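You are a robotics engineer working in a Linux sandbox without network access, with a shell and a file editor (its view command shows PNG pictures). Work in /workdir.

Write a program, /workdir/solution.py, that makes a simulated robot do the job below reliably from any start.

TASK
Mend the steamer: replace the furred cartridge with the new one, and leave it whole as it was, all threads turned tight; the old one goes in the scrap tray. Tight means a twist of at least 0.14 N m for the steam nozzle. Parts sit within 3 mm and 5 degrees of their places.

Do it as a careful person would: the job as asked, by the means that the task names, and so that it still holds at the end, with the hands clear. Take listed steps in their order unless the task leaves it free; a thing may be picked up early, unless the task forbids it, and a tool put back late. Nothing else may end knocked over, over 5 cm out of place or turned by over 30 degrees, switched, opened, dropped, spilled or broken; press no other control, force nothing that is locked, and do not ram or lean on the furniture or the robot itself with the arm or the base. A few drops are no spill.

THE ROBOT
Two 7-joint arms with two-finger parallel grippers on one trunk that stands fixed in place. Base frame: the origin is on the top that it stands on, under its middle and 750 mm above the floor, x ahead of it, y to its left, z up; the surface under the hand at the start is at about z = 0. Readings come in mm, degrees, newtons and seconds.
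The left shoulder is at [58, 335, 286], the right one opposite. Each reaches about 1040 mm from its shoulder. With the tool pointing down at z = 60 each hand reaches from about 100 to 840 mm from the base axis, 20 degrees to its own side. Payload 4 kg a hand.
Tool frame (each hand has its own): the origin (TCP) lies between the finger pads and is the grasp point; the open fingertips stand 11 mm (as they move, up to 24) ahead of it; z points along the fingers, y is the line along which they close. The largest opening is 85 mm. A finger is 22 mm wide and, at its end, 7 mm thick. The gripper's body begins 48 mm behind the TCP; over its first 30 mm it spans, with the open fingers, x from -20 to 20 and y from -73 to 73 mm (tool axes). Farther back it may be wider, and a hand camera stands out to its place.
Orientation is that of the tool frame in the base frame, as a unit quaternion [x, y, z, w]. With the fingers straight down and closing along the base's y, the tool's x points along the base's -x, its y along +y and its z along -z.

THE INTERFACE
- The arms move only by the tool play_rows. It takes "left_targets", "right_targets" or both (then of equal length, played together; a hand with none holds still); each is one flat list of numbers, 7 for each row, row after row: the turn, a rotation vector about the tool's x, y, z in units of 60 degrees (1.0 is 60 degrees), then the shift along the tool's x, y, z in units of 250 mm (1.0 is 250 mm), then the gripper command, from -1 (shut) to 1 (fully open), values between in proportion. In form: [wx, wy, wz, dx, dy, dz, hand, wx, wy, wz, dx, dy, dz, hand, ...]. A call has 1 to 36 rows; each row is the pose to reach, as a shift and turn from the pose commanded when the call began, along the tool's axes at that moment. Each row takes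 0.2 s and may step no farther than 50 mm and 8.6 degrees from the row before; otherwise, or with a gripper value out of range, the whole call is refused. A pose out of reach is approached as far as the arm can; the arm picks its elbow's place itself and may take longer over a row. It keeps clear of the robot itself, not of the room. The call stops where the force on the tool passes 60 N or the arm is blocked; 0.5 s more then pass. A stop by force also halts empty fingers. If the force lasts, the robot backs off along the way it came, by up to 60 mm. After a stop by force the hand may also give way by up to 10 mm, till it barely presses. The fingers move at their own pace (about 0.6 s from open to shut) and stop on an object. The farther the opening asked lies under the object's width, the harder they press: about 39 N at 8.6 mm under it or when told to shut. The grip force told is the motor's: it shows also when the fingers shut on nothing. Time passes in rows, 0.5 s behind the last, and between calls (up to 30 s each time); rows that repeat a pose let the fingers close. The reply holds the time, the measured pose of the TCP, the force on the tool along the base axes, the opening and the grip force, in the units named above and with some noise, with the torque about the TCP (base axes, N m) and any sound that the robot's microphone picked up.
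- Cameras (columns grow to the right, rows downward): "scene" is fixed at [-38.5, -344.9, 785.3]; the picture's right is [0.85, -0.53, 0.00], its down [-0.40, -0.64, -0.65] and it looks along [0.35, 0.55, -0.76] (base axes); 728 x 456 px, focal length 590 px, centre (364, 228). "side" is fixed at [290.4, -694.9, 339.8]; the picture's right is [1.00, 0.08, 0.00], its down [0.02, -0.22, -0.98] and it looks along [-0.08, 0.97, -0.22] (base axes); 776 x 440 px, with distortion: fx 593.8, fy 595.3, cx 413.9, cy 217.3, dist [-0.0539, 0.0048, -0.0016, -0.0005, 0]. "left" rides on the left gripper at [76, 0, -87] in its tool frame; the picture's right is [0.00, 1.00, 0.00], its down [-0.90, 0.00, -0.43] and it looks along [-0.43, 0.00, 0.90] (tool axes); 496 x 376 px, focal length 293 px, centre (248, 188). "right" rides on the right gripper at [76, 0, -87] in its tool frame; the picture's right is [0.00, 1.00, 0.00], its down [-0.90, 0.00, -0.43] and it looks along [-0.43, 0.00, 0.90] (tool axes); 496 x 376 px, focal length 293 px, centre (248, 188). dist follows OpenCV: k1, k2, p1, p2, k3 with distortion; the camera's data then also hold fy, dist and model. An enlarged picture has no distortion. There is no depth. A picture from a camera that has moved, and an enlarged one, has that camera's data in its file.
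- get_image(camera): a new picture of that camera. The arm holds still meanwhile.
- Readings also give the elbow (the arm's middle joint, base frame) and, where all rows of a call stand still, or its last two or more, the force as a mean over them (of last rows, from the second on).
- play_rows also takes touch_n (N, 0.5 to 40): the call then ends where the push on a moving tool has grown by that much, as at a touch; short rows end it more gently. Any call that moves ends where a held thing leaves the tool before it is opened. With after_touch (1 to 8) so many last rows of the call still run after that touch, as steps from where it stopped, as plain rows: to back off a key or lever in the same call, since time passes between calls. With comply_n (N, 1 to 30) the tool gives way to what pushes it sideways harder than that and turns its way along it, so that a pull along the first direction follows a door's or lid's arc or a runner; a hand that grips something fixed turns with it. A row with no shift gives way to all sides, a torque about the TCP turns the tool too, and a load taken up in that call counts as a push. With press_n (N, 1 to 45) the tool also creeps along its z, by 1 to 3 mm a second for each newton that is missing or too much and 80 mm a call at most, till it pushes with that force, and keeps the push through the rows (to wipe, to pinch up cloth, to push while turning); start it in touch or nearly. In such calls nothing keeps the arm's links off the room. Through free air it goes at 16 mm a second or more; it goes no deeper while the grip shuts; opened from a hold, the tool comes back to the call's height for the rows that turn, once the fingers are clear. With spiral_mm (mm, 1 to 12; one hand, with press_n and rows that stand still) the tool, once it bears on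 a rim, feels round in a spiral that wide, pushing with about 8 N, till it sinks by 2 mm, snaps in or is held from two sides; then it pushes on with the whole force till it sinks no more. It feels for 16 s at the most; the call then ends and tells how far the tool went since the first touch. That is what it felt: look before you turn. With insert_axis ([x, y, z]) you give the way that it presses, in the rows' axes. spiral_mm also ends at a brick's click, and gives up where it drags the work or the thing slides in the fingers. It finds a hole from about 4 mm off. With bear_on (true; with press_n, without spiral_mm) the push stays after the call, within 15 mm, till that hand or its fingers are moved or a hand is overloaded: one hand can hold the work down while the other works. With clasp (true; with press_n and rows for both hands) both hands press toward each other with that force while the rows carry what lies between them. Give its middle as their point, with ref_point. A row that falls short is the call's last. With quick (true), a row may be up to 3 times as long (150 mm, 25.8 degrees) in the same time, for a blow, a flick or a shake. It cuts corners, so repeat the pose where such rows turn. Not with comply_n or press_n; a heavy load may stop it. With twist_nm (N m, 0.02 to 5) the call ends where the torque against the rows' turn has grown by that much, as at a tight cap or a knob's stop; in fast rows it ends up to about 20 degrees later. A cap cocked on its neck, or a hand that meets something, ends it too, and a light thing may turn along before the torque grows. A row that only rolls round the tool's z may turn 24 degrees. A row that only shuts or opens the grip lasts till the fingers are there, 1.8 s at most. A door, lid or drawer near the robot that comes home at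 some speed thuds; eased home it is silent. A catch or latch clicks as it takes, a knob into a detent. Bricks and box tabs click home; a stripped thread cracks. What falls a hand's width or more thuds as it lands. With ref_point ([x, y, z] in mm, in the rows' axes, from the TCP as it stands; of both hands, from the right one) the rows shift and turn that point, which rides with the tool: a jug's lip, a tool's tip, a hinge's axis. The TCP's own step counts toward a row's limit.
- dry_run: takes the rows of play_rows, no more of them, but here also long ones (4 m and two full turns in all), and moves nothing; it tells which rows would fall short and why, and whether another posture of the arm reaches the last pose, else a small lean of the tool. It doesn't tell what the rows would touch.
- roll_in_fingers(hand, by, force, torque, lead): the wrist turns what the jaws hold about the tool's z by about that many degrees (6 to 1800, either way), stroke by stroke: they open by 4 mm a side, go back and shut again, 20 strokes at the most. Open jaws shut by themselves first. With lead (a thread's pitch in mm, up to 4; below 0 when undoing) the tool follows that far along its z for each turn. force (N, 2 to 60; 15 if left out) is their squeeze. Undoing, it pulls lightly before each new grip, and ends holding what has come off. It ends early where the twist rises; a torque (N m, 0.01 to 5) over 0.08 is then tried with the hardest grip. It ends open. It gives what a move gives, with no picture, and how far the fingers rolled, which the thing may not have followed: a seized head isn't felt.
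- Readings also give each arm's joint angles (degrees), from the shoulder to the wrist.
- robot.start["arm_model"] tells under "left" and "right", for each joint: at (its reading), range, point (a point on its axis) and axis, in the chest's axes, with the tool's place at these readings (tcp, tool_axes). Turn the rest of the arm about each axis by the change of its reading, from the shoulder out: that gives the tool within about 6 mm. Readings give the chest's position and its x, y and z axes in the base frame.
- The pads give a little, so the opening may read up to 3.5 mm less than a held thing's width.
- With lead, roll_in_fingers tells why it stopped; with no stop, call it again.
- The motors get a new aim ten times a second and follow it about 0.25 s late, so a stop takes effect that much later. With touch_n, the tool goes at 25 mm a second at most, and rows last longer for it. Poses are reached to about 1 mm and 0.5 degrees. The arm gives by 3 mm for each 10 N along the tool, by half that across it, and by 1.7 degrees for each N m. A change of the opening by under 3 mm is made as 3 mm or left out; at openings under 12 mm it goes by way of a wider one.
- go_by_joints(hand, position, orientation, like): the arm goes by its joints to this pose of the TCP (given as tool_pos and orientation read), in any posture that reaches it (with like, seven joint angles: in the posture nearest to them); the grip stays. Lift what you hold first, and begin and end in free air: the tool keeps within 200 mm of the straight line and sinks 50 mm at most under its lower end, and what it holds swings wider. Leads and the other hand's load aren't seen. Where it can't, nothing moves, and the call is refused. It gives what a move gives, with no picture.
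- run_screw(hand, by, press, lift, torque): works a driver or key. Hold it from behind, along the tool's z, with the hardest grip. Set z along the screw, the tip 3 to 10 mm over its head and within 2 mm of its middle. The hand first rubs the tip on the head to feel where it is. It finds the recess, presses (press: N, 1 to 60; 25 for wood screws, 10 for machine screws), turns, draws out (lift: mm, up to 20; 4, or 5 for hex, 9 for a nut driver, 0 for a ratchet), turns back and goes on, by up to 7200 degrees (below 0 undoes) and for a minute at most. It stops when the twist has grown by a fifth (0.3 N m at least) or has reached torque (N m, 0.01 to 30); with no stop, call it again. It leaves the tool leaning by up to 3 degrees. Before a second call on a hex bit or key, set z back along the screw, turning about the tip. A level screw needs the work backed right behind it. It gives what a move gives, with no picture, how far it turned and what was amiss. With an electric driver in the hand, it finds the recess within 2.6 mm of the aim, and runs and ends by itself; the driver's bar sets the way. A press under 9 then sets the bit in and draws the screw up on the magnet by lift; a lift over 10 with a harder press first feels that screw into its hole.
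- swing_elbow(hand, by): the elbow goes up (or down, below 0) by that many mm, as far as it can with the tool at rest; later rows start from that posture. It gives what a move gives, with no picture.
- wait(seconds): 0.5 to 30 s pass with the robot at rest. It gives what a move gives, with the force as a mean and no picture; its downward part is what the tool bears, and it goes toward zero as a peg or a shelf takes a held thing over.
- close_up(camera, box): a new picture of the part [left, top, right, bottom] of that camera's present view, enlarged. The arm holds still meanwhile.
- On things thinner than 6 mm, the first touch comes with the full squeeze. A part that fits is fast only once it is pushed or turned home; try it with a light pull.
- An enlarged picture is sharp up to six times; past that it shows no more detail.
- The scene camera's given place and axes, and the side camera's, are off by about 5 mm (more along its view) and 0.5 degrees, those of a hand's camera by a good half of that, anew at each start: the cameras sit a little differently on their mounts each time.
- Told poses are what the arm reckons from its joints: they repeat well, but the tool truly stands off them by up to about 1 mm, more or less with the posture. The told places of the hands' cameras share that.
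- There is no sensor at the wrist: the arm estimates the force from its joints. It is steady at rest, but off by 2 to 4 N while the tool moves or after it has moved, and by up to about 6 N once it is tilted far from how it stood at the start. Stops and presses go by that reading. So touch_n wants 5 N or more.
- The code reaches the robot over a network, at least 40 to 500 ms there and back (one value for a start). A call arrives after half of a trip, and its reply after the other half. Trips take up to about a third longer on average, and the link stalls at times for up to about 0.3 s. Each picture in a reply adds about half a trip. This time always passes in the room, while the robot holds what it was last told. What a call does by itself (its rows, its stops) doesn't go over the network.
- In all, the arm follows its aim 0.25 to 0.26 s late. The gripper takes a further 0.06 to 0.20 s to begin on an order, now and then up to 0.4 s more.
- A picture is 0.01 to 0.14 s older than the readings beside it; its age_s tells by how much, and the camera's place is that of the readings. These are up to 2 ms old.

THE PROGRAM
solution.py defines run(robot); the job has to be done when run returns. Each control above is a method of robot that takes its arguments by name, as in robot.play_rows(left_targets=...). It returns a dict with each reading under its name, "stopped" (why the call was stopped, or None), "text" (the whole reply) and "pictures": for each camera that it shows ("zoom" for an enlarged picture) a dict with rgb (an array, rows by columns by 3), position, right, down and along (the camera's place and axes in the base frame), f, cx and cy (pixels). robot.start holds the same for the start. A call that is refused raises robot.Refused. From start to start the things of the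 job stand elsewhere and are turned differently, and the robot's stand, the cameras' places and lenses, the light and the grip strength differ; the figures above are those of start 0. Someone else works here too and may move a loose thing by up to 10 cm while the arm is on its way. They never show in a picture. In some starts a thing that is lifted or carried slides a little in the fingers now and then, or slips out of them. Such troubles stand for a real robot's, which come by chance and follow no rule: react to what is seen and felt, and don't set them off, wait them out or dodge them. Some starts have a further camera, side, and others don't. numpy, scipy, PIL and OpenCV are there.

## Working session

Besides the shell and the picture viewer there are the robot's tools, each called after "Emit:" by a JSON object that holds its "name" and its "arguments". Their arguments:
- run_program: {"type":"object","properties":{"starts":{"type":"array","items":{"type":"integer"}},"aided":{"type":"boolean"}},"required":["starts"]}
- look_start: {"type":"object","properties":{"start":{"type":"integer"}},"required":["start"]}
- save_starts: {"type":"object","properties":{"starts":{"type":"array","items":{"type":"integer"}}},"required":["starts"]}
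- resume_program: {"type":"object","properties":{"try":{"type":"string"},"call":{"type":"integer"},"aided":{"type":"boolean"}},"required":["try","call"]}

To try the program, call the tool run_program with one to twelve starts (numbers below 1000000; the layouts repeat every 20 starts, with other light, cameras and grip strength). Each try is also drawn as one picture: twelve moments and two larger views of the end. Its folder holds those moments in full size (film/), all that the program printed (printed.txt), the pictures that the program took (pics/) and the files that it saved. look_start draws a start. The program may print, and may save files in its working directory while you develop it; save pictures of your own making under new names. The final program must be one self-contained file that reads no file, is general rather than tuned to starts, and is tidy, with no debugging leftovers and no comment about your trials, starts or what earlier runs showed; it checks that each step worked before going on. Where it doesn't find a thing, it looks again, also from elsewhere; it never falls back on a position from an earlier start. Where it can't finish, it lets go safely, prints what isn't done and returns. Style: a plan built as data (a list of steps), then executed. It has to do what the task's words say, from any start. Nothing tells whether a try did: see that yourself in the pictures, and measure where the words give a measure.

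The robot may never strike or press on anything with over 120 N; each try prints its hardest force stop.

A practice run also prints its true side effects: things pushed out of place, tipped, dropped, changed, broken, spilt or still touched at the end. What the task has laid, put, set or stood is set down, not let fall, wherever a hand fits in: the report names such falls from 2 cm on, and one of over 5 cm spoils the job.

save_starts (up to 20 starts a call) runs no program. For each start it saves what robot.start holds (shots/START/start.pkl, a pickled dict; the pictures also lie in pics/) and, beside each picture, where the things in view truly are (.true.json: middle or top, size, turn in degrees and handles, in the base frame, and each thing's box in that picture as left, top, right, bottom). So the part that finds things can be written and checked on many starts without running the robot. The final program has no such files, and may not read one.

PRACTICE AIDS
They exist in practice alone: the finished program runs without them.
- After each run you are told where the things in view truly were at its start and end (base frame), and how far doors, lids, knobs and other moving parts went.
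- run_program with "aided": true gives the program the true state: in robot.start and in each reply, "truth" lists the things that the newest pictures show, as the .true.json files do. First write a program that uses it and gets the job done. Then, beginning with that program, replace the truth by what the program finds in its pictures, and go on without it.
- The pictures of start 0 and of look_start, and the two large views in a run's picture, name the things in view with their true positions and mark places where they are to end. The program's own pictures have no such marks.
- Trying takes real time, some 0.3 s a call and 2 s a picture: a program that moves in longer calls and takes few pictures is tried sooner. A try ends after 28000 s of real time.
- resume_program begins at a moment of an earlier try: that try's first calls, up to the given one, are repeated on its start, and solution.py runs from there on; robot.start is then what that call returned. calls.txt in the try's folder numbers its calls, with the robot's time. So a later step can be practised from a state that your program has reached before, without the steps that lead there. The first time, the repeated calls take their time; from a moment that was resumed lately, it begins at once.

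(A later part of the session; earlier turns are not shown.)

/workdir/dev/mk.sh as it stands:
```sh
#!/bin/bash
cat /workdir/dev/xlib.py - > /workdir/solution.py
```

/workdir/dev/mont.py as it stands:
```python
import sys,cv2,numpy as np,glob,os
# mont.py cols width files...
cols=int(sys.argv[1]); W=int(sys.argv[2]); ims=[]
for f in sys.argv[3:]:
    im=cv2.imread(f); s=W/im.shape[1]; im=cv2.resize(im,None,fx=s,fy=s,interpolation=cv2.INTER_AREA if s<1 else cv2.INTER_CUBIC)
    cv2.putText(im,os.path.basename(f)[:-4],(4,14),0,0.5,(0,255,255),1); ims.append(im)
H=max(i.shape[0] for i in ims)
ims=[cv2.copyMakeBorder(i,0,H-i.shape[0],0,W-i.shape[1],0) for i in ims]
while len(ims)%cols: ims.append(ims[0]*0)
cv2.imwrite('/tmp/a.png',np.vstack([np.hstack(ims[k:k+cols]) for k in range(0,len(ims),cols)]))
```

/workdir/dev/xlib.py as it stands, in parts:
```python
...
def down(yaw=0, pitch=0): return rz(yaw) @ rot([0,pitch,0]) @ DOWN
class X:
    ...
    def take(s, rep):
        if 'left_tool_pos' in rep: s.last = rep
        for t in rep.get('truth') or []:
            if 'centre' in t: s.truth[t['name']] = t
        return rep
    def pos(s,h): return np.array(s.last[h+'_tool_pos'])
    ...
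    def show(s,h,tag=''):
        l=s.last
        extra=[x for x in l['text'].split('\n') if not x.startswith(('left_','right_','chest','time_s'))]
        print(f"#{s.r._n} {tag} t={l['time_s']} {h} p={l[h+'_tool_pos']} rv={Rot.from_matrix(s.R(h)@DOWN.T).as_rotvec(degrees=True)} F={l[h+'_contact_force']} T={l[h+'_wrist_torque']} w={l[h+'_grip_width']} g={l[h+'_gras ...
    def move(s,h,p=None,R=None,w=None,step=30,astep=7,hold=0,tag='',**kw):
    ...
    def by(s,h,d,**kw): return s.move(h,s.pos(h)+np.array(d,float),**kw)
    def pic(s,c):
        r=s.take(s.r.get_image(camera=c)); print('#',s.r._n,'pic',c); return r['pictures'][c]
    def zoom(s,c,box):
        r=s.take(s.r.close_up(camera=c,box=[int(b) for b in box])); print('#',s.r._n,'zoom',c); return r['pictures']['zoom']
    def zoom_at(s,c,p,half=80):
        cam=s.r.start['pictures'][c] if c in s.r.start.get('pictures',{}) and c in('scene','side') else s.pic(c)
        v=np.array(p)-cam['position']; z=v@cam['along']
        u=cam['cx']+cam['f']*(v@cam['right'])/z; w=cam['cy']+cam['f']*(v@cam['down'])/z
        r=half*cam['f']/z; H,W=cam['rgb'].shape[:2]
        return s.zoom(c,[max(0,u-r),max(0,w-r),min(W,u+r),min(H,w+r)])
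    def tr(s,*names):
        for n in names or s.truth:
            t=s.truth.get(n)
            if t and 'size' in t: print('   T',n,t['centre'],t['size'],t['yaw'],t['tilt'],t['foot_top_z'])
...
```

```bash
cd /workdir/dev; cat > pr.sh <<'EOF'
#!/bin/bash
sed -e 's/"right joints allow[^"]*"//; s/"left joints allow[^"]*"//; s/the commanded pose now lies on the row.s line, as far along as the tool got//g; s/the force on the tool changed by as much as was asked/TOUCH/g; s/, "stopped in row[^"]*"//' /workdir/runs/$1*/printed.txt | cut -c1-${2:-260}
EOF
chmod +x pr.sh; ./pr.sh 006 | grep -v "pic\|cap steamer" | head -24
```

```text
#2  t=206.7 right p=[274.4, -85.7, 101.3] rv=[  0.58   0.14 131.84] F=[-1.8, 0.9, 0.6] T=[-0.04, -0.21, 0.0] w=75.6 g=0.0 q=[9.6, 94.5, -121.0, 124.2, 75.1, 117.5, 175.4] stop=None ['right hand out of reach, approached as far as the arm can: row 17 (row 17: jo
#3  t=208.5 right p=[276.0, -84.4, 102.0] rv=[  0.29  -0.43 131.84] F=[4.8, 3.8, 1.9] T=[0.23, -0.07, -0.04] w=54.0 g=38.9 q=[9.6, 94.4, -121.0, 124.3, 75.4, 117.5, 175.6] stop=None []
#4  t=209.4 right p=[275.9, -84.4, 102.0] rv=[  0.29  -0.29 131.69] F=[9.3, 5.5, 1.5] T=[0.19, 0.03, -0.02] w=54.0 g=38.5 q=[9.6, 94.3, -121.0, 124.3, 75.4, 117.5, 175.5] stop=None ['right hand out of reach, approached as far as the arm can: row 1 (row 1: join
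#5  t=210.9 right p=[275.9, -84.4, 102.0] rv=[  0.29  -0.29 131.69] F=[4.2, 1.8, 0.8] T=[0.08, 0.04, -0.07] w=54.0 g=39.1 q=[9.5, 94.3, -120.9, 124.3, 75.4, 117.4, 175.5] stop=stopped in row 4 (right hand): TOUCH;  []
   T steam nozzle [276.0, -85.0, 93.0] [55.0, 55.0, 51.0] 144.0 0 [68.0, 119.0]
#7  t=212.2 right p=[275.9, -84.4, 102.0] rv=[  0.29  -0.43 131.99] F=[7.0, 6.3, 3.2] T=[0.14, 0.07, -0.14] w=54.0 g=38.2 q=[9.5, 94.3, -120.8, 124.3, 75.4, 117.4, 175.8] stop=None []
#8  t=213.1 right p=[275.9, -84.4, 102.0] rv=[  0.14  -0.43 132.1 ] F=[10.8, 8.0, 4.9] T=[-0.34, 0.26, 0.01] w=54.0 g=38.4 q=[9.5, 94.2, -120.8, 124.3, 75.4, 117.3, 175.9] stop=None ['right hand out of reach, approached as far as the arm can: row 1 (row 1: joi
#9  t=214.9 right p=[275.2, -85.0, 102.0] rv=[  0.29  -0.43 132.2 ] F=[-0.2, 0.6, 0.2] T=[-0.08, -0.14, -0.14] w=54.0 g=38.2 q=[9.5, 94.1, -120.8, 124.4, 75.3, 117.2, 175.9] stop=stopped in row 5 (right hand): TOUCH;  []
   T steam nozzle [276.0, -86.0, 93.0] [55.0, 55.0, 51.0] 144.0 0 [68.0, 119.0]
#11  t=216.1 right p=[275.2, -85.0, 102.0] rv=[  0.29  -0.43 132.2 ] F=[-0.9, 0.1, 2.9] T=[-0.1, -0.15, -0.12] w=54.0 g=38.5 q=[9.5, 94.1, -120.7, 124.4, 75.3, 117.2, 175.9] stop=None []
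#12  t=217.0 right p=[275.1, -85.0, 102.0] rv=[  0.29  -0.43 132.2 ] F=[-0.9, 0.2, 2.9] T=[-0.13, -0.13, -0.12] w=54.0 g=38.9 q=[9.5, 94.1, -120.7, 124.4, 75.3, 117.2, 175.9] stop=None ['right hand out of reach, approached as far as the arm can: row 1 (row 1: 
#13  t=218.7 right p=[275.1, -85.0, 102.0] rv=[  0.29  -0.43 132.2 ] F=[-0.7, 0.4, -0.1] T=[-0.14, -0.14, -0.12] w=54.0 g=38.2 q=[9.4, 94.1, -120.6, 124.4, 75.3, 117.1, 175.9] stop=stopped in row 5 (right hand): TOUCH;  []
   T steam nozzle [276.0, -86.0, 93.0] [55.0, 55.0, 51.0] 144.0 0 [68.0, 119.0]
#15  t=219.9 right p=[275.1, -85.0, 102.0] rv=[  0.29  -0.43 132.2 ] F=[-1.0, -0.2, 2.6] T=[-0.13, -0.14, -0.12] w=54.0 g=39.1 q=[9.4, 94.1, -120.6, 124.4, 75.3, 117.1, 175.9] stop=None []
#16  t=220.8 right p=[275.1, -85.0, 102.0] rv=[  0.29  -0.29 132.1 ] F=[0.9, 2.6, 2.2] T=[-0.17, -0.13, -0.12] w=54.0 g=38.8 q=[9.4, 94.0, -120.6, 124.4, 75.3, 117.1, 175.9] stop=None ['right hand out of reach, approached as far as the arm can: row 1 (row 1: j
#17  t=222.4 right p=[275.1, -85.0, 102.0] rv=[  0.29  -0.43 132.2 ] F=[-0.3, 0.5, 0.2] T=[-0.13, -0.13, -0.16] w=54.0 g=38.4 q=[9.4, 94.0, -120.6, 124.4, 75.3, 117.0, 175.9] stop=stopped in row 5 (right hand): TOUCH;  []
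   T steam nozzle [276.0, -86.0, 93.0] [55.0, 55.0, 51.0] 144.0 0 [68.0, 119.0]
#19  t=223.7 right p=[275.1, -85.0, 102.0] rv=[  0.29  -0.43 132.1 ] F=[1.0, 2.6, 2.3] T=[-0.16, -0.13, -0.12] w=54.0 g=38.5 q=[9.4, 94.0, -120.5, 124.4, 75.3, 117.0, 175.9] stop=None []
#20  t=224.6 right p=[275.1, -85.0, 102.0] rv=[  0.29  -0.43 132.1 ] F=[1.0, 2.8, 2.1] T=[-0.17, -0.13, -0.13] w=54.0 g=39.0 q=[9.4, 94.0, -120.5, 124.4, 75.3, 117.0, 175.9] stop=None ['right hand out of reach, approached as far as the arm can: row 1 (row 1: j
#21  t=226.2 right p=[275.2, -85.0, 102.0] rv=[  0.29  -0.29 132.1 ] F=[-0.5, 1.5, 0.9] T=[-0.09, -0.05, -0.05] w=54.0 g=38.3 q=[9.3, 93.9, -120.5, 124.3, 75.3, 116.9, 176.0] stop=stopped in row 5 (right hand): TOUCH;  []
   T steam nozzle [276.0, -86.0, 93.0] [55.0, 55.0, 51.0] 144.0 0 [68.0, 119.0]
#23  t=227.3 right p=[275.1, -84.9, 102.0] rv=[  0.    -0.29 132.35] F=[-2.6, 0.8, 2.9] T=[0.0, 0.07, -0.21] w=54.0 g=38.5 q=[9.4, 93.8, -120.4, 124.4, 75.3, 116.9, 176.0] stop=None []
#24  t=233.2 right p=[276.6, -85.9, 100.1] rv=[  0.12   0.   -20.28] F=[0.6, -0.6, 0.0] T=[0.33, 0.08, -0.08] w=54.0 g=38.4 q=[-1.2, 64.6, -91.8, 124.1, 67.7, 77.3, 38.8] stop=None []
#25  t=234.1 right p=[276.6, -85.9, 100.1] rv=[  0.23   0.12 -20.28] F=[-3.3, 1.0, 0.2] T=[-0.02, -0.29, -0.05] w=54.0 g=38.2 q=[-1.2, 64.6, -91.8, 124.1, 67.7, 77.2, 38.8] stop=stopped in row 1 (right hand): TOUCH;  []
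```

```bash
cd /workdir/dev; cat >> xlib.py <<'EOF'
    def twist(s,h,ccw,dz=0,astep=20,hold=0,w=None,tag='',**kw):
        if w is not None: s.grip[h]=float(np.clip(w/42.5-1,-1,1))
        n=int(np.ceil(abs(ccw)/astep)); rows=[]
        for i in list(range(1,n+1))+[n]*hold:
            rows+=[0,0,-ccw*i/n/60,0,0,-dz*i/n/250,s.grip[h]]
        s.take(s.r.play_rows(**{h+'_targets':[float(x) for x in rows]},**kw))
        s.show(h,'twist%g'%ccw)
        return s.last
EOF
./mk.sh <<'EOF'
def run(robot):
    x=X(robot); h='right'
    c=np.array([276,-85,36.])
    x.move(h,[c[0],c[1],92],down(0),step=20,w=72)
    for i in range(10):
        x.twist(h,-180,w=72)
        x.move(h,w=0)
        x.twist(h,180,dz=1.5,hold=3)
        x.pic('side'); x.tr('cap steamer','steam nozzle')
        if i>=4:
            z=x.pos(h)[2]
            r=x.by(h,[0,0,3],step=1,hold=3)
            x.pic('side'); x.tr('cap steamer','steam nozzle')
            if x.pos(h)[2]>z+2.3 and r[h+'_contact_force'][2]>-5: break
            x.move(h,[c[0],c[1],z])
        x.move(h,w=72)
    x.by(h,[0,0,60]); x.pic(h); x.zoom_at('side',[c[0],c[1],110],60); x.tr()
EOF
```

```text
(no output)
```

Emit:
{"name": "resume_program", "arguments": {"try": "004_start0", "call": 40, "aided": true}}

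```text
start 0: the program ran to its end; ended at 117 s after 47 calls; force stops 0; side effects: steam nozzle is still touched; picture: runs/007_start0/film.png
truly, at the start (base frame, mm): cap steamer middle [276.0, -85.0, 36.0], turned -104.0 degrees; new cartridge middle [242.0, 186.0, 43.0], turned -163.0 degrees; steam dome middle [276.0, -85.0, 105.0], turned -104.0 degrees; scrap tray top [364.0, 285.0, 4.0], turned -85.0 degrees; cap steamer leaflet middle [553.0, 40.0, 133.0], turned -94.0 degrees; scrap tray middle [364.0, 285.0, 15.0], turned -85.0 degrees; box lid middle [263.0, 508.0, 100.0], turned -88.0 degrees; baseball cap middle [294.0, 505.0, 74.0], its own corners [[165.0, 584.0, 38.0], [165.0, 441.0, 27.0], [373.0, 430.0, 60.0], [370.0, 566.0, 82.0]], 71% lying open; cartridge board middle [204.0, 167.0, 12.0], turned -118.0 degrees; storage box middle [263.0, 508.0, 50.0], turned -88.0 degrees
truly, at the end (base frame, mm): cap steamer middle [276.0, -85.0, 36.0], turned -104.0 degrees; new cartridge middle [242.0, 186.0, 43.0], turned -163.0 degrees; steam nozzle middle [276.0, -85.0, 158.0], turned 80.0 degrees; steam dome middle [305.0, -293.0, 53.0], turned -103.0 degrees; furred cartridge middle [276.0, -85.0, 62.0], turned -104.0 degrees; scrap tray top [364.0, 285.0, 4.0], turned -85.0 degrees; cap steamer leaflet middle [553.0, 40.0, 133.0], turned -94.0 degrees; cartridge board middle [204.0, 167.0, 12.0], turned -118.0 degrees; scrap tray middle [364.0, 285.0, 15.0], turned -85.0 degrees; box lid middle [263.0, 508.0, 100.0], turned -88.0 degrees; baseball cap middle [294.0, 505.0, 74.0], its own corners [[165.0, 584.0, 38.0], [165.0, 441.0, 27.0], [373.0, 430.0, 60.0], [370.0, 566.0, 82.0]], 71% lying open; storage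 box middle [263.0, 508.0, 50.0], turned -88.0 degrees
ool's z of: [360.0, -120.0]"]
#39 twist-180 t=107.5 right p=[276.3, -84.1, 102.4] rv=[ -0.18  -0.36 179.77] F=[-0.5, 1.0, 0.5] T=[-0.18, -0.05, 0.11] w=72.0 g=0.2 q=[99.4, 41.4, 76.4, 127.1, -52.1, 54.8, 8.9] stop=None ["right joints allow a turn about the tool's z of: [210.0, -300.0]"]
#40  t=109.3 right p=[275.8, -84.6, 102.7] rv=[ -0.18  -0.54 179.66] F=[-0.7, -0.5, 0.7] T=[0.23, -0.27, -0.19] w=54.0 g=38.0 q=[99.4, 41.2, 76.4, 127.2, -52.1, 54.6, 8.9] stop=None ["right joints allow a turn about the tool's z of: [210.0, -300.0]"]
#41 twist180 t=112.6 right p=[276.4, -84.5, 104.3] rv=[-0.11 -0.34 -0.46] F=[-1.0, 0.6, -0.7] T=[-0.07, -0.3, -0.07] w=54.0 g=38.5 q=[11.5, 31.5, -50.8, 124.0, 38.2, 41.4, 91.3] stop=None ["right joints allow a turn about the tool's z of: [360.0, -120.0]"]
# 42 pic side
   T cap steamer [276.0, -85.0, 36.0] [190.0, 190.0, 72.0] -104.0 0 [0.0, 72.0]
   T steam nozzle [276.0, -85.0, 95.0] [55.0, 55.0, 51.0] 80.0 0 [69.0, 120.0]
#43  t=115.0 right p=[275.8, -84.9, 106.7] rv=[-0.11 -0.34 -0.46] F=[0.0, 0.2, -1.1] T=[-0.05, -0.14, -0.08] w=54.0 g=38.1 q=[11.2, 31.2, -51.2, 123.9, 37.8, 41.8, 91.7] stop=None ["right joints allow a turn about the tool's z of: [360.0, -120.0]"]
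# 44 pic side
   T cap steamer [276.0, -85.0, 36.0] [190.0, 190.0, 72.0] -104.0 0 [0.0, 72.0]
   T steam nozzle [275.0, -85.0, 97.0] [55.0, 55.0, 51.0] 80.0 0 [72.0, 123.0]
#45  t=116.4 right p=[276.7, -85.0, 167.8] rv=[-0.11 -0.34 -0.46] F=[-0.8, 0.6, -1.7] T=[-0.15, -0.25, -0.12] w=54.0 g=38.3 q=[3.0, 24.9, -60.2, 118.7, 28.1, 51.8, 100.6] stop=None ["right joints allow a turn about the tool's z of: [310.0, -130.0]"]
# 46 pic right
# 47 pic side
# 48 zoom side
   T cap steamer [276.0, -85.0, 36.0] [190.0, 190.0, 72.0] -104.0 0 [0.0, 72.0]
   T new cartridge [242.0, 186.0, 43.0] [34.0, 34.0, 70.0] -163.0 0 [8.0, 78.0]
   T steam nozzle [276.0, -85.0, 158.0] [55.0, 55.0, 51.0] 80.0 0 [132.0, 184.0]
   T steam dome [305.0, -293.0, 53.0] [171.0, 171.0, 106.0] -103.0 0 [0.0, 106.0]
   T cap steamer leaflet [553.0, 40.0, 133.0] [420.0, 193.0, 265.0] -94.0 0 [0.0, 265.0]
   T cartridge board [204.0, 167.0, 12.0] [80.0, 80.0, 24.0] -118.0 0 [0.0, 24.0]
   T scrap tray [364.0, 285.0, 15.0] [120.0, 100.0, 30.0] -85.0 0 [0.0, 30.0]
   T box lid [263.0, 508.0, 100.0] [233.0, 367.0, 15.0] -88.0 0 [92.0, 108.0]
   T storage box [263.0, 508.0, 50.0] [224.0, 358.0, 100.0] -88.0 0 [0.0, 100.0]
   T furred cartridge [276.0, -85.0, 62.0] [34.0, 34.0, 70.0] -104.0 0 [27.0, 97.0]
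```

```bash
cd /workdir/dev; ./pr.sh 007 200 | grep -v "pic" | head -70
```

```text
#2  t=42.5 right p=[276.2, -84.9, 91.4] rv=[-0.23 -0.11 -0.34] F=[-0.8, -0.3, 0.3] T=[0.06, -0.05, -0.12] w=72.0 g=0.0 q=[24.6, 27.4, -31.5, 125.2, 26.0, 33.8, 104.4] stop=None []
#3 twist-180 t=45.4 right p=[276.2, -84.3, 92.4] rv=[ -0.18   0.   179.77] F=[-0.7, -0.2, -1.0] T=[-0.03, -0.26, -0.09] w=72.0 g=0.1 q=[98.6, 43.2, 75.6, 127.6, -54.4, 54.4, 10.9] stop=None []
#4  t=47.1 right p=[276.1, -85.0, 92.0] rv=[ -0.18   0.36 179.66] F=[-0.9, 1.0, -1.1] T=[-0.17, -0.22, 0.13] w=54.3 g=38.3 q=[98.6, 43.2, 75.5, 127.7, -54.3, 54.3, 10.7] stop=None []
#5 twist180 t=50.4 right p=[276.8, -85.1, 93.6] rv=[0.23 0.   0.  ] F=[1.1, -1.1, 0.8] T=[-0.09, -0.07, -0.11] w=54.3 g=37.8 q=[12.0, 32.9, -49.8, 124.9, 40.4, 39.6, 90.1] stop=None []
   T cap steamer [276.0, -85.0, 36.0] [190.0, 190.0, 72.0] -104.0 0 [0.0, 72.0]
   T steam nozzle [276.0, -85.0, 87.0] [55.0, 55.0, 51.0] 77.0 0 [62.0, 113.0]
#7  t=51.8 right p=[276.1, -84.3, 93.7] rv=[0.34 0.   0.  ] F=[-0.1, 0.4, 0.7] T=[-0.03, -0.08, -0.18] w=72.5 g=0.1 q=[12.2, 32.9, -49.7, 124.9, 40.3, 39.5, 90.0] stop=None []
#8 twist-180 t=54.6 right p=[276.4, -84.3, 94.1] rv=[ -0.54  -0.18 179.54] F=[-1.3, 0.8, 0.2] T=[0.05, -0.14, 0.08] w=72.5 g=0.0 q=[98.9, 42.9, 76.0, 127.8, -54.4, 54.3, 10.6] stop=None []
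#9  t=56.2 right p=[276.6, -85.0, 94.1] rv=[   0.54   -0.   -180.  ] F=[-1.2, 0.7, -0.1] T=[-0.13, -0.14, -0.01] w=54.3 g=37.6 q=[98.8, 42.8, 75.8, 127.7, -54.1, 54.2, 10.9] stop=None []
#10 twist180 t=59.5 right p=[276.3, -85.2, 95.4] rv=[ 0.34  0.   -0.11] F=[-1.1, 1.4, 1.4] T=[-0.19, -0.03, 0.05] w=54.3 g=38.6 q=[11.5, 32.8, -50.5, 124.8, 40.3, 40.0, 90.0] stop=None []
   T cap steamer [276.0, -85.0, 36.0] [190.0, 190.0, 72.0] -104.0 0 [0.0, 72.0]
   T steam nozzle [276.0, -85.0, 89.0] [55.0, 55.0, 51.0] -103.0 0 [63.0, 114.0]
#12  t=60.9 right p=[276.3, -85.1, 95.3] rv=[ 0.23 -0.11 -0.23] F=[-0.2, 0.7, -0.8] T=[-0.06, -0.12, -0.09] w=72.5 g=0.1 q=[11.6, 32.8, -50.4, 124.8, 40.3, 40.0, 89.9] stop=None []
#13 twist-180 t=63.7 right p=[276.3, -84.6, 94.4] rv=[  0.18   0.   179.77] F=[-0.9, 1.4, 0.4] T=[-0.16, -0.15, -0.02] w=72.5 g=0.0 q=[98.4, 42.6, 75.5, 127.4, -53.7, 54.5, 10.4] stop=None []
#14  t=65.5 right p=[276.5, -84.8, 94.5] rv=[  0.18   0.   179.89] F=[-0.8, 1.6, 0.4] T=[-0.2, -0.1, -0.01] w=54.3 g=38.3 q=[98.3, 42.5, 75.4, 127.4, -53.6, 54.5, 10.4] stop=None []
#15 twist180 t=68.7 right p=[276.5, -85.0, 96.4] rv=[ 0.11 -0.23 -0.23] F=[-1.6, 0.6, 1.3] T=[-0.08, -0.3, 0.09] w=54.3 g=38.9 q=[12.0, 32.4, -49.9, 124.7, 39.8, 40.0, 90.3] stop=None []
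   T cap steamer [276.0, -85.0, 36.0] [190.0, 190.0, 72.0] -104.0 0 [0.0, 72.0]
   T steam nozzle [276.0, -85.0, 90.0] [55.0, 55.0, 51.0] 77.0 0 [65.0, 116.0]
#17  t=70.3 right p=[276.5, -85.0, 96.4] rv=[ 0.11 -0.23 -0.34] F=[-1.1, 0.7, 1.0] T=[-0.1, -0.31, 0.08] w=72.5 g=0.2 q=[12.0, 32.4, -49.9, 124.7, 39.8, 40.0, 90.2] stop=None []
#18 twist-180 t=73.1 right p=[275.7, -84.4, 96.9] rv=[ -0.36  -0.18 179.54] F=[-0.9, 1.6, 0.0] T=[-0.15, -0.14, 0.01] w=72.5 g=0.0 q=[99.1, 42.4, 76.2, 127.5, -53.6, 54.6, 10.0] stop=None []
#19  t=74.7 right p=[275.9, -85.0, 96.8] rv=[ -0.18   0.18 179.66] F=[-1.3, 2.0, -0.4] T=[-0.38, -0.3, -0.01] w=54.0 g=38.8 q=[99.0, 42.5, 76.1, 127.4, -53.3, 54.6, 9.9] stop=None []
#20 twist180 t=78.0 right p=[276.8, -84.8, 98.6] rv=[0.23 0.   0.  ] F=[0.4, -0.3, 0.6] T=[-0.32, -0.1, 0.07] w=54.3 g=38.4 q=[11.4, 32.3, -50.4, 124.5, 39.4, 40.3, 91.0] stop=None []
   T cap steamer [276.0, -85.0, 36.0] [190.0, 190.0, 72.0] -104.0 0 [0.0, 72.0]
   T steam nozzle [276.0, -85.0, 92.0] [55.0, 55.0, 51.0] -103.0 0 [66.0, 117.0]
#22  t=79.4 right p=[276.0, -84.3, 98.1] rv=[0.23 0.   0.  ] F=[-1.3, 0.6, 1.2] T=[-0.09, -0.32, 0.1] w=72.5 g=0.0 q=[11.6, 32.3, -50.3, 124.6, 39.3, 40.3, 90.9] stop=None []
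#23 twist-180 t=82.4 right p=[275.7, -84.4, 98.0] rv=[ -0.18   0.   179.66] F=[-0.4, 1.1, 0.2] T=[-0.05, 0.04, 0.02] w=72.5 g=0.1 q=[99.3, 42.4, 76.5, 127.4, -53.2, 54.9, 9.8] stop=None []
#24  t=84.2 right p=[275.8, -84.9, 98.3] rv=[ -0.18   0.18 179.66] F=[-0.9, 1.1, 0.1] T=[-0.13, -0.02, 0.15] w=54.0 g=38.6 q=[99.2, 42.4, 76.4, 127.3, -53.1, 54.9, 9.8] stop=None []
#25 twist180 t=87.5 right p=[276.7, -84.8, 99.5] rv=[ 0.23 -0.11 -0.23] F=[0.1, 0.8, -0.5] T=[-0.1, 0.02, -0.08] w=54.3 g=38.7 q=[11.4, 32.1, -50.5, 124.4, 39.0, 40.5, 91.1] stop=None []
   T cap steamer [276.0, -85.0, 36.0] [190.0, 190.0, 72.0] -104.0 0 [0.0, 72.0]
   T steam nozzle [276.0, -85.0, 93.0] [55.0, 55.0, 51.0] 77.0 0 [68.0, 119.0]
#27  t=89.7 right p=[276.7, -85.0, 101.4] rv=[ 0.23 -0.11 -0.23] F=[-1.1, 1.2, -0.9] T=[-0.11, -0.05, 0.16] w=54.3 g=38.1 q=[11.1, 31.9, -50.8, 124.3, 38.7, 40.8, 91.4] stop=None []
   T cap steamer [276.0, -85.0, 36.0] [190.0, 190.0, 72.0] -104.0 0 [0.0, 72.0]
   T steam nozzle [276.0, -85.0, 95.0] [55.0, 55.0, 51.0] 77.0 0 [70.0, 121.0]
#29  t=90.8 right p=[276.0, -85.1, 100.8] rv=[ 0.34 -0.23 -0.23] F=[0.9, 2.0, -0.6] T=[-0.17, -0.26, 0.03] w=54.3 g=38.7 q=[11.4, 31.8, -50.6, 124.6, 38.9, 40.4, 91.0] stop=None []
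#30  t=92.0 right p=[275.7, -85.1, 100.7] rv=[ 0.   -0.11 -0.23] F=[-0.9, 1.0, 0.1] T=[-0.1, -0.11, -0.12] w=72.5 g=0.0 q=[11.6, 31.9, -50.5, 124.4, 38.8, 40.8, 91.0] stop=None []
#31 twist-180 t=94.7 right p=[275.3, -84.4, 101.3] rv=[ -0.18  -0.36 179.77] F=[-0.6, 1.1, -0.4] T=[-0.2, -0.04, -0.14] w=72.5 g=0.1 q=[99.4, 41.7, 76.5, 127.3, -52.5, 54.7, 9.4] stop=None []
#32  t=96.5 right p=[275.2, -84.8, 100.9] rv=[  0.    -0.18 179.89] F=[-0.4, 0.8, -0.4] T=[-0.15, -0.04, -0.04] w=54.0 g=39.3 q=[99.2, 41.6, 76.3, 127.3, -52.4, 54.7, 9.4] stop=None []
#33 twist180 t=99.8 right p=[276.6, -84.7, 102.3] rv=[ 0.11 -0.23 -0.11] F=[2.0, 1.1, -1.1] T=[-0.08, -0.15, -0.07] w=54.0 g=38.4 q=[11.4, 31.7, -50.6, 124.2, 38.5, 41.0, 91.6] stop=None []
   T cap steamer [276.0, -85.0, 36.0] [190.0, 190.0, 72.0] -104.0 0 [0.0, 72.0]
   T steam nozzle [276.0, -85.0, 95.0] [55.0, 55.0, 51.0] -101.0 0 [69.0, 120.0]
#35  t=102.2 right p=[275.3, -85.2, 104.6] rv=[ 0.    0.   -0.23] F=[-1.3, 1.7, -0.6] T=[-0.22, -0.18, -0.08] w=54.0 g=39.1 q=[11.1, 31.5, -51.0, 124.1, 37.9, 41.4, 92.0] stop=None []
   T cap steamer [276.0, -85.0, 36.0] [190.0, 190.0, 72.0] -104.0 0 [0.0, 72.0]
   T steam nozzle [274.0, -85.0, 97.0] [55.0, 55.0, 51.0] -101.0 0 [71.0, 123.0]
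#37  t=103.4 right p=[276.2, -84.7, 102.3] rv=[ 0.   -0.11 -0.23] F=[-0.6, 1.2, -0.2] T=[-0.22, -0.18, 0.09] w=54.0 g=39.0 q=[11.5, 31.7, -50.5, 124.2, 38.4, 41.0, 91.5] stop=None []
#38  t=104.7 right p=[276.2, -84.7, 102.4] rv=[ 0.   -0.11 -0.23] F=[-1.1, 1.3, 0.2] T=[-0.23, -0.16, 0.09] w=72.0 g=0.0 q=[11.4, 31.7, -50.6, 124.2, 38.3, 41.0, 91.6] stop=None []
#39 twist-180 t=107.5 right p=[276.3, -84.1, 102.4] rv=[ -0.18  -0.36 179.77] F=[-0.5, 1.0, 0.5] T=[-0.18, -0.05, 0.11] w=72.0 g=0.2 q=[99.4, 41.4, 76.4, 127.1, -52.1, 54.8, 8.9] stop=None []
#40  t=109.3 right p=[275.8, -84.6, 102.7] rv=[ -0.18  -0.54 179.66] F=[-0.7, -0.5, 0.7] T=[0.23, -0.27, -0.19] w=54.0 g=38.0 q=[99.4, 41.2, 76.4, 127.2, -52.1, 54.6, 8.9] stop=None []
#41 twist180 t=112.6 right p=[276.4, -84.5, 104.3] rv=[-0.11 -0.34 -0.46] F=[-1.0, 0.6, -0.7] T=[-0.07, -0.3, -0.07] w=54.0 g=38.5 q=[11.5, 31.5, -50.8, 124.0, 38.2, 41.4, 91.3] stop=None []
   T cap steamer [276.0, -85.0, 36.0] [190.0, 190.0, 72.0] -104.0 0 [0.0, 72.0]
   T steam nozzle [276.0, -85.0, 95.0] [55.0, 55.0, 51.0] 80.0 0 [69.0, 120.0]
#43  t=115.0 right p=[275.8, -84.9, 106.7] rv=[-0.11 -0.34 -0.46] F=[0.0, 0.2, -1.1] T=[-0.05, -0.14, -0.08] w=54.0 g=38.1 q=[11.2, 31.2, -51.2, 123.9, 37.8, 41.8, 91.7] stop=None []
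   T cap steamer [276.0, -85.0, 36.0] [190.0, 190.0, 72.0] -104.0 0 [0.0, 72.0]
   T steam nozzle [275.0, -85.0, 97.0] [55.0, 55.0, 51.0] 80.0 0 [72.0, 123.0]
#45  t=116.4 right p=[276.7, -85.0, 167.8] rv=[-0.11 -0.34 -0.46] F=[-0.8, 0.6, -1.7] T=[-0.15, -0.25, -0.12] w=54.0 g=38.3 q=[3.0, 24.9, -60.2, 118.7, 28.1, 51.8, 100.6] stop=None []
# 48 zoom side
   T cap steamer [276.0, -85.0, 36.0] [190.0, 190.0, 72.0] -104.0 0 [0.0, 72.0]
   T new cartridge [242.0, 186.0, 43.0] [34.0, 34.0, 70.0] -163.0 0 [8.0, 78.0]
   T steam nozzle [276.0, -85.0, 158.0] [55.0, 55.0, 51.0] 80.0 0 [132.0, 184.0]
   T steam dome [305.0, -293.0, 53.0] [171.0, 171.0, 106.0] -103.0 0 [0.0, 106.0]
   T cap steamer leaflet [553.0, 40.0, 133.0] [420.0, 193.0, 265.0] -94.0 0 [0.0, 265.0]
   T cartridge board [204.0, 167.0, 12.0] [80.0, 80.0, 24.0] -118.0 0 [0.0, 24.0]
   T scrap tray [364.0, 285.0, 15.0] [120.0, 100.0, 30.0] -85.0 0 [0.0, 30.0]
   T box lid [263.0, 508.0, 100.0] [233.0, 367.0, 15.0] -88.0 0 [92.0, 108.0]
   T storage box [263.0, 508.0, 50.0] [224.0, 358.0, 100.0] -88.0 0 [0.0, 100.0]
   T furred cartridge [276.0, -85.0, 62.0] [34.0, 34.0, 70.0] -104.0 0 [27.0, 97.0]
```

```bash
cd /workdir/dev; ./mk.sh <<'EOF'
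def run(robot):
    x=X(robot); h='right'
    c=np.array([276,-85,36.])
    x.move(h,[300,-330,300],down(0))
    h='left'
    x.move(h,[c[0],c[1]+50,260],down(0)); x.pic(h)
    x.move(h,[c[0],c[1],170],down(0),w=60); x.pic(h); x.zoom(h,[170,110,330,270])
    x.move(h,[c[0],c[1],98],down(0),step=15); x.pic(h)
    x.move(h,w=0)
    for i in range(5):
        x.by(h,[0,0,3],step=1.5,hold=3)
    x.by(h,[0,0,70],step=10); x.pic(h); x.zoom_at('side',[c[0],c[1],110],70); x.tr('furred cartridge','cap steamer')
    x.move(h,[364,285,200],down(0)); x.pic(h)
    x.move(h,[364,285,90],down(0)); 
    x.by(h,[0,0,-25],step=2,touch_n=6)
    x.move(h,w=55); x.by(h,[0,0,150]); x.pic(h); x.tr('furred cartridge')
    x.move(h,[c[0],c[1],170],down(0),w=85); x.pic(h); x.zoom(h,[170,110,330,270])
    x.move(h,[230,186,200],down(0),w=85); x.pic(h); x.zoom_at('side',[c[0],c[1],70],40);x.zoom_at('scene',[c[0],c[1],70],40)
EOF
tail -1 ../runs/007_start0/calls.txt
```

```text
87 117.2 s close_up
```

Emit:
{"name": "resume_program", "arguments": {"try": "007_start0", "call": 87, "aided": true}}

```text
start 0: the program ran to its end; ended at 162 s after 34 calls; force stops 0; side effects: steam nozzle is still touched; picture: runs/008_start0/film.png
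truly, at the start (base frame, mm): cap steamer middle [276.0, -85.0, 36.0], turned -104.0 degrees; new cartridge middle [242.0, 186.0, 43.0], turned -163.0 degrees; steam dome middle [276.0, -85.0, 105.0], turned -104.0 degrees; scrap tray top [364.0, 285.0, 4.0], turned -85.0 degrees; cap steamer leaflet middle [553.0, 40.0, 133.0], turned -94.0 degrees; scrap tray middle [364.0, 285.0, 15.0], turned -85.0 degrees; box lid middle [263.0, 508.0, 100.0], turned -88.0 degrees; baseball cap middle [294.0, 505.0, 74.0], its own corners [[165.0, 584.0, 38.0], [165.0, 441.0, 27.0], [373.0, 430.0, 60.0], [370.0, 566.0, 82.0]], 71% lying open; cartridge board middle [204.0, 167.0, 12.0], turned -118.0 degrees; storage box middle [263.0, 508.0, 50.0], turned -88.0 degrees
truly, at the end (base frame, mm): cap steamer middle [276.0, -85.0, 36.0], turned -104.0 degrees; new cartridge middle [242.0, 186.0, 43.0], turned -163.0 degrees; steam nozzle middle [301.0, -330.0, 290.0], turned 80.0 degrees; steam dome middle [305.0, -293.0, 53.0], turned -103.0 degrees; furred cartridge middle [364.0, 285.0, 39.0], turned -103.0 degrees; scrap tray top [364.0, 285.0, 4.0], turned -85.0 degrees; cartridge board middle [204.0, 167.0, 12.0], turned -118.0 degrees; scrap tray middle [364.0, 285.0, 15.0], turned -85.0 degrees; cap brush middle [209.0, -428.0, 16.0], turned -62.0 degrees; sponge middle [390.0, -485.0, 16.0]; box lid middle [263.0, 508.0, 100.0], turned -88.0 degrees; baseball cap middle [294.0, 505.0, 74.0], its own corners [[165.0, 584.0, 38.0], [165.0, 441.0, 27.0], [373.0, 430.0, 60.0], [370.0, 566.0, 82.0]], 71% lying open; storage box middle [263.0, 508.0, 50.0], turned -88.0 degrees; baseball cap middle [272.0, 514.0, 49.0], its own corners [[123.0, 580.0, 15.0], [133.0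, 430.0, 13.0], [343.0, 438.0, 15.0], [400.0, 607.0, 62.0]], 68% lying open; cap steamer leaflet middle [553.0, 40.0, 133.0], turned -94.0 degrees; baseball cap middle [269.0, 514.0, 46.0], its own corners [[133.0, 586.0, 6.0], [139.0, 432.0, 6.0], [347.0, 453.0, 14.0], [348.0, 589.0, 16.0]], 70% lying open
a turn about the tool's z of: [110.0, -340.0]"]
# 17 pic left
# 18 pic side
# 19 zoom side
   T furred cartridge [276.0, -85.0, 151.0] [34.0, 34.0, 70.0] -104.0 0 [116.0, 186.0]
   T cap steamer [276.0, -85.0, 36.0] [190.0, 190.0, 72.0] -104.0 0 [0.0, 72.0]
#20  t=145.1 left p=[364.8, 285.6, 200.0] rv=[-0.11  0.    0.11] F=[0.8, -1.0, -0.8] T=[-0.04, -0.1, 0.08] w=33.9 g=38.8 q=[-42.3, 17.2, -61.3, 118.3, 18.4, 54.6, 151.0] stop=None ["left joints allow a turn about the tool's z of: [90.0, -350.0]"]
# 21 pic left
#22  t=146.8 left p=[363.8, 284.2, 89.1] rv=[-0.11  0.   -0.34] F=[2.0, -2.9, -2.3] T=[0.27, 0.2, 0.22] w=33.9 g=38.0 q=[-25.6, 30.0, -45.2, 128.5, 37.5, 35.4, 132.8] stop=None ["left joints allow a turn about the tool's z of: [80.0, -360.0]"]
#23  t=149.5 left p=[364.0, 284.5, 78.8] rv=[-0.11  0.   -0.34] F=[2.8, -2.8, 0.6] T=[0.26, 0.26, 0.26] w=33.9 g=38.3 q=[-23.9, 31.2, -43.1, 129.1, 39.7, 33.5, 130.8] stop=stopped in row 10 (left hand): the force on the tool changed by as much as was asked; the commanded pose now lies on the row's line, as far along as the tool got ["left joints allow a turn about the tool's z of: [80.0, -360.0]", "stopped in row 10 (left hand): the force on the tool changed by as much as was asked; the commanded pose now lies on the row's line, as far along as the tool got"]
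#24  t=151.3 left p=[364.0, 284.7, 79.4] rv=[-0.11  0.   -0.34] F=[2.6, 0.1, -0.8] T=[-0.09, 0.28, 0.2] w=55.7 g=0.1 q=[-24.0, 31.2, -43.3, 129.1, 39.7, 33.6, 130.9] stop=None ["left joints allow a turn about the tool's z of: [80.0, -360.0]"]
#25  t=153.0 left p=[363.7, 283.6, 225.6] rv=[ 0.23 -0.23 -0.46] F=[1.8, -0.9, -0.4] T=[-0.04, 0.05, 0.2] w=55.7 g=0.0 q=[-46.0, 14.6, -65.1, 115.5, 15.7, 59.2, 154.0] stop=None ["left joints allow a turn about the tool's z of: [90.0, -340.0]"]
# 26 pic left
   T furred cartridge [364.0, 285.0, 39.0] [34.0, 34.0, 70.0] -103.0 0 [4.0, 74.0]
#27  t=156.7 left p=[276.2, -85.6, 170.2] rv=[0.11 0.34 0.11] F=[3.2, -0.7, 0.3] T=[0.16, 0.3, 0.35] w=85.1 g=0.1 q=[32.8, 38.6, -48.4, 92.5, 30.9, 63.5, 90.7] stop=None ["left joints allow a turn about the tool's z of: [110.0, -340.0]"]
# 28 pic left
# 29 zoom left
#30  t=160.3 left p=[230.6, 187.0, 198.6] rv=[-0.34  0.    0.11] F=[4.2, -2.3, -1.2] T=[0.23, 0.43, 0.14] w=85.1 g=0.0 q=[-32.9, -4.8, -66.1, 130.7, -5.9, 51.3, 150.5] stop=None ["left joints allow a turn about the tool's z of: [30.0, -360.0]"]
# 31 pic left
# 32 pic side
# 33 zoom side
# 34 pic scene
# 35 zoom scene
```

```bash
cd /workdir/dev; ./pr.sh 008 220 | grep -v "pic" | head -70; cd ../runs/008*/pics; python3 /workdir/dev/mont.py 4 400 $(ls *png | grep -v 000_ | grep -v side| tail -12)
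```

```text
#2  t=120.1 right p=[301.9, -330.4, 299.9] rv=[0.   0.   0.11] F=[-1.4, 2.0, -0.7] T=[-0.45, -0.24, -0.12] w=54.0 g=38.9 q=[-84.6, 29.3, -116.1, 113.8, 26.4, 81.0, 141.0] stop=None []
#3  t=123.4 left p=[275.8, -35.8, 259.1] rv=[ 0.11 -0.11  0.11] F=[4.5, -1.8, 0.7] T=[0.18, 0.5, 0.28] w=85.1 g=0.0 q=[23.7, 27.4, -53.7, 92.0, 23.0, 72.5, 98.6] stop=None []
#5  t=125.4 left p=[276.4, -84.4, 170.4] rv=[0. 0. 0.] F=[1.6, -1.0, -0.6] T=[0.11, 0.06, 0.25] w=60.5 g=0.1 q=[33.1, 38.0, -47.6, 93.0, 30.6, 62.9, 91.0] stop=None []
# 7 zoom left
#8  t=127.7 left p=[275.9, -84.9, 97.7] rv=[0. 0. 0.] F=[3.5, -2.0, -0.3] T=[0.22, 0.37, 0.24] w=60.5 g=0.0 q=[35.8, 43.7, -43.0, 98.1, 36.1, 53.1, 86.4] stop=None []
#10  t=129.7 left p=[276.2, -85.0, 98.1] rv=[-0.11  0.    0.11] F=[2.9, -1.5, 0.0] T=[0.05, 0.25, 0.3] w=33.9 g=38.7 q=[35.8, 43.6, -43.1, 98.1, 36.1, 53.0, 86.4] stop=None []
#11  t=131.6 left p=[276.2, -84.9, 98.1] rv=[-0.11  0.    0.11] F=[3.4, -3.0, -8.3] T=[0.17, 0.24, 0.24] w=33.9 g=38.9 q=[35.8, 43.6, -43.1, 98.1, 36.1, 53.0, 86.4] stop=None []
#12  t=133.5 left p=[275.7, -85.0, 101.4] rv=[0.   0.   0.11] F=[1.8, 0.0, -8.8] T=[-0.02, 0.19, 0.15] w=33.9 g=39.0 q=[35.6, 43.3, -43.3, 98.0, 35.8, 53.4, 86.6] stop=None []
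#13  t=135.2 left p=[275.9, -84.5, 103.4] rv=[0.   0.   0.11] F=[2.2, 0.3, -12.9] T=[-0.11, 0.15, 0.21] w=33.9 g=38.6 q=[35.5, 43.1, -43.4, 97.8, 35.6, 53.7, 86.7] stop=None []
#14  t=136.9 left p=[275.9, -84.8, 106.2] rv=[-0.11  0.    0.11] F=[1.6, -1.3, -12.9] T=[0.03, 0.02, 0.18] w=33.9 g=38.3 q=[35.4, 42.9, -43.6, 97.7, 35.4, 54.0, 86.9] stop=None []
#15  t=138.8 left p=[275.7, -84.7, 110.9] rv=[-0.11  0.    0.11] F=[1.2, 0.1, -7.4] T=[-0.11, 0.05, 0.08] w=33.9 g=37.7 q=[35.3, 42.5, -43.9, 97.5, 35.1, 54.6, 87.2] stop=None []
#16  t=140.9 left p=[276.2, -85.2, 187.8] rv=[-0.11  0.    0.11] F=[3.1, 0.6, -0.5] T=[-0.09, 0.19, 0.17] w=33.9 g=38.8 q=[32.8, 36.7, -48.4, 91.4, 29.5, 65.3, 91.8] stop=None []
# 19 zoom side
   T furred cartridge [276.0, -85.0, 151.0] [34.0, 34.0, 70.0] -104.0 0 [116.0, 186.0]
   T cap steamer [276.0, -85.0, 36.0] [190.0, 190.0, 72.0] -104.0 0 [0.0, 72.0]
#20  t=145.1 left p=[364.8, 285.6, 200.0] rv=[-0.11  0.    0.11] F=[0.8, -1.0, -0.8] T=[-0.04, -0.1, 0.08] w=33.9 g=38.8 q=[-42.3, 17.2, -61.3, 118.3, 18.4, 54.6, 151.0] stop=None []
#22  t=146.8 left p=[363.8, 284.2, 89.1] rv=[-0.11  0.   -0.34] F=[2.0, -2.9, -2.3] T=[0.27, 0.2, 0.22] w=33.9 g=38.0 q=[-25.6, 30.0, -45.2, 128.5, 37.5, 35.4, 132.8] stop=None []
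#23  t=149.5 left p=[364.0, 284.5, 78.8] rv=[-0.11  0.   -0.34] F=[2.8, -2.8, 0.6] T=[0.26, 0.26, 0.26] w=33.9 g=38.3 q=[-23.9, 31.2, -43.1, 129.1, 39.7, 33.5, 130.8] stop=stopped in row 10 (left hand): TOUCH;  []
#24  t=151.3 left p=[364.0, 284.7, 79.4] rv=[-0.11  0.   -0.34] F=[2.6, 0.1, -0.8] T=[-0.09, 0.28, 0.2] w=55.7 g=0.1 q=[-24.0, 31.2, -43.3, 129.1, 39.7, 33.6, 130.9] stop=None []
#25  t=153.0 left p=[363.7, 283.6, 225.6] rv=[ 0.23 -0.23 -0.46] F=[1.8, -0.9, -0.4] T=[-0.04, 0.05, 0.2] w=55.7 g=0.0 q=[-46.0, 14.6, -65.1, 115.5, 15.7, 59.2, 154.0] stop=None []
   T furred cartridge [364.0, 285.0, 39.0] [34.0, 34.0, 70.0] -103.0 0 [4.0, 74.0]
#27  t=156.7 left p=[276.2, -85.6, 170.2] rv=[0.11 0.34 0.11] F=[3.2, -0.7, 0.3] T=[0.16, 0.3, 0.35] w=85.1 g=0.1 q=[32.8, 38.6, -48.4, 92.5, 30.9, 63.5, 90.7] stop=None []
# 29 zoom left
#30  t=160.3 left p=[230.6, 187.0, 198.6] rv=[-0.34  0.    0.11] F=[4.2, -2.3, -1.2] T=[0.23, 0.43, 0.14] w=85.1 g=0.0 q=[-32.9, -4.8, -66.1, 130.7, -5.9, 51.3, 150.5] stop=None []
# 33 zoom side
# 35 zoom scene
```

View /tmp/a.png

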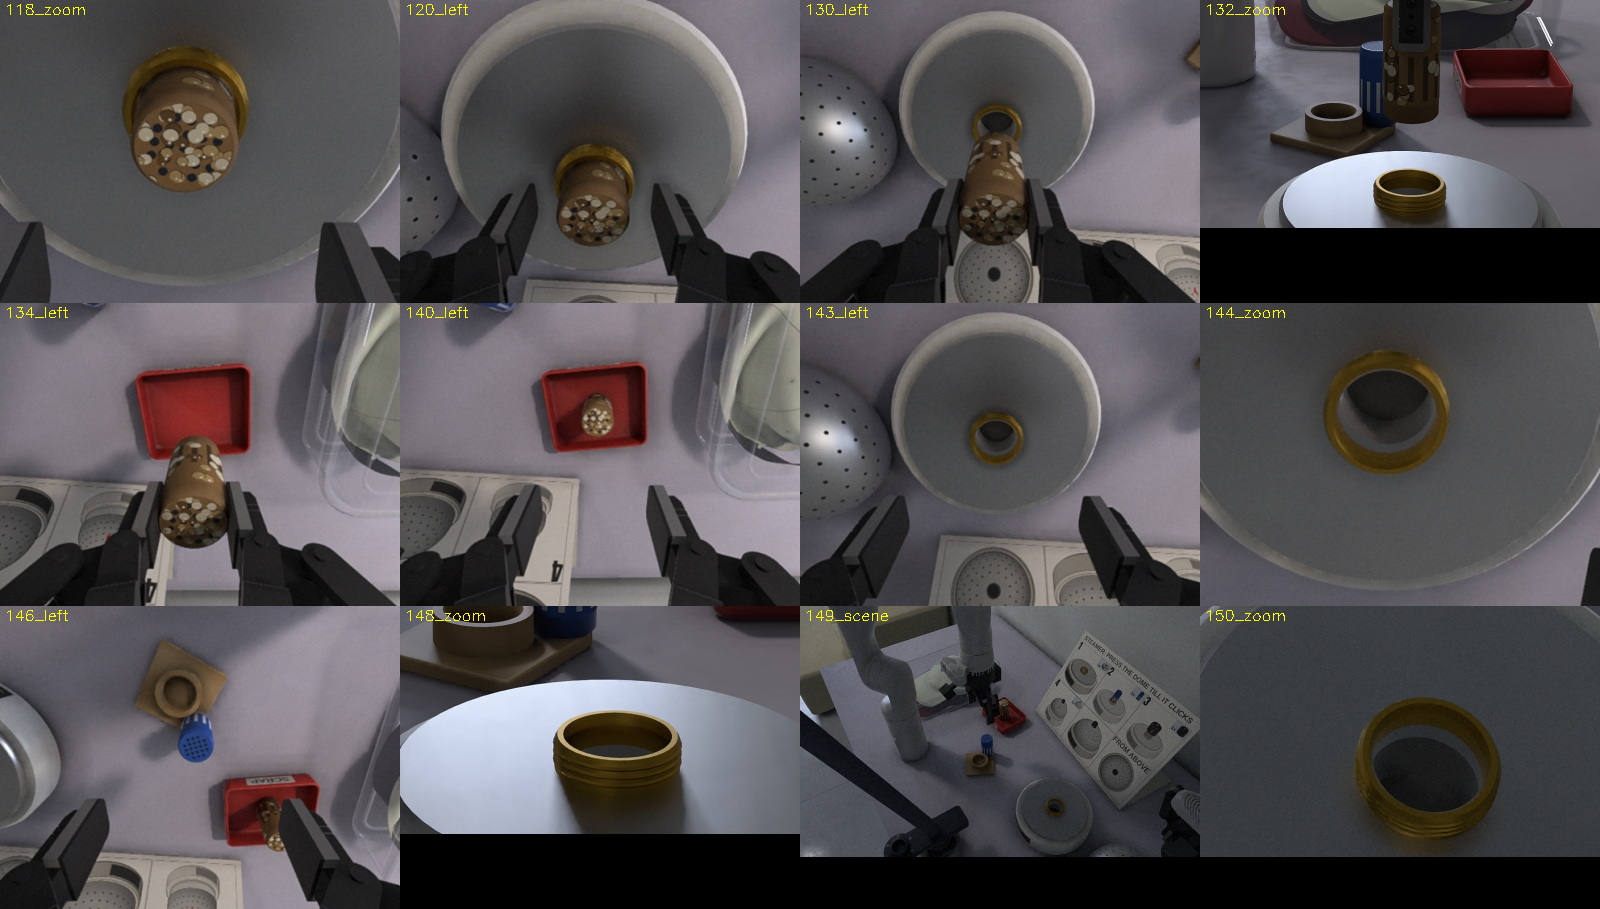

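```bash
cd /workdir/dev; ./mk.sh <<'EOF'
def run(robot):
    x=X(robot)
    c=np.array([276,-85,36.])
    h='left'
    x.move(h,[242,186,140],down(0),w=60); x.pic(h)
    x.move(h,[242,186,79],down(0),step=15); x.move(h,w=0); x.pic(h)
    x.by(h,[0,0,110]); x.pic(h); x.tr('new cartridge')
    x.move(h,[c[0],c[1],190],down(0)); x.move(h,[c[0],c[1],150],down(0)); x.pic(h); x.tr('new cartridge')
    for z in (140,130,120,110,105,102,99,96,93):
        x.move(h,[c[0],c[1],z],down(0),step=3,hold=3)
    x.pic(h); x.tr('new cartridge')
    x.move(h,w=60); x.by(h,[0,0,80]); x.pic(h); x.tr('new cartridge')
    x.move(h,[300,300,300],down(0))
    h='right'
    x.move(h,[c[0],c[1],200],down(0))
    x.move(h,[c[0],c[1],135],down(0)); x.pic(h); x.tr('steam nozzle')
    x.move(h,[c[0],c[1],110],down(0),step=4)
    x.move(h,[c[0],c[1],95],down(0),step=1.5,touch_n=8); x.pic('side'); x.tr('steam nozzle')
    for i in range(8):
        r=x.twist(h,-150,dz=-1.25,astep=8,hold=3,twist_nm=0.3); x.pic('side'); x.tr('steam nozzle','cap steamer')
        if r['stopped']: break
        x.move(h,w=72); x.twist(h,150); x.move(h,w=0)
EOF
tail -1 ../runs/008_start0/calls.txt
```

```text
121 161.7 s close_up
```

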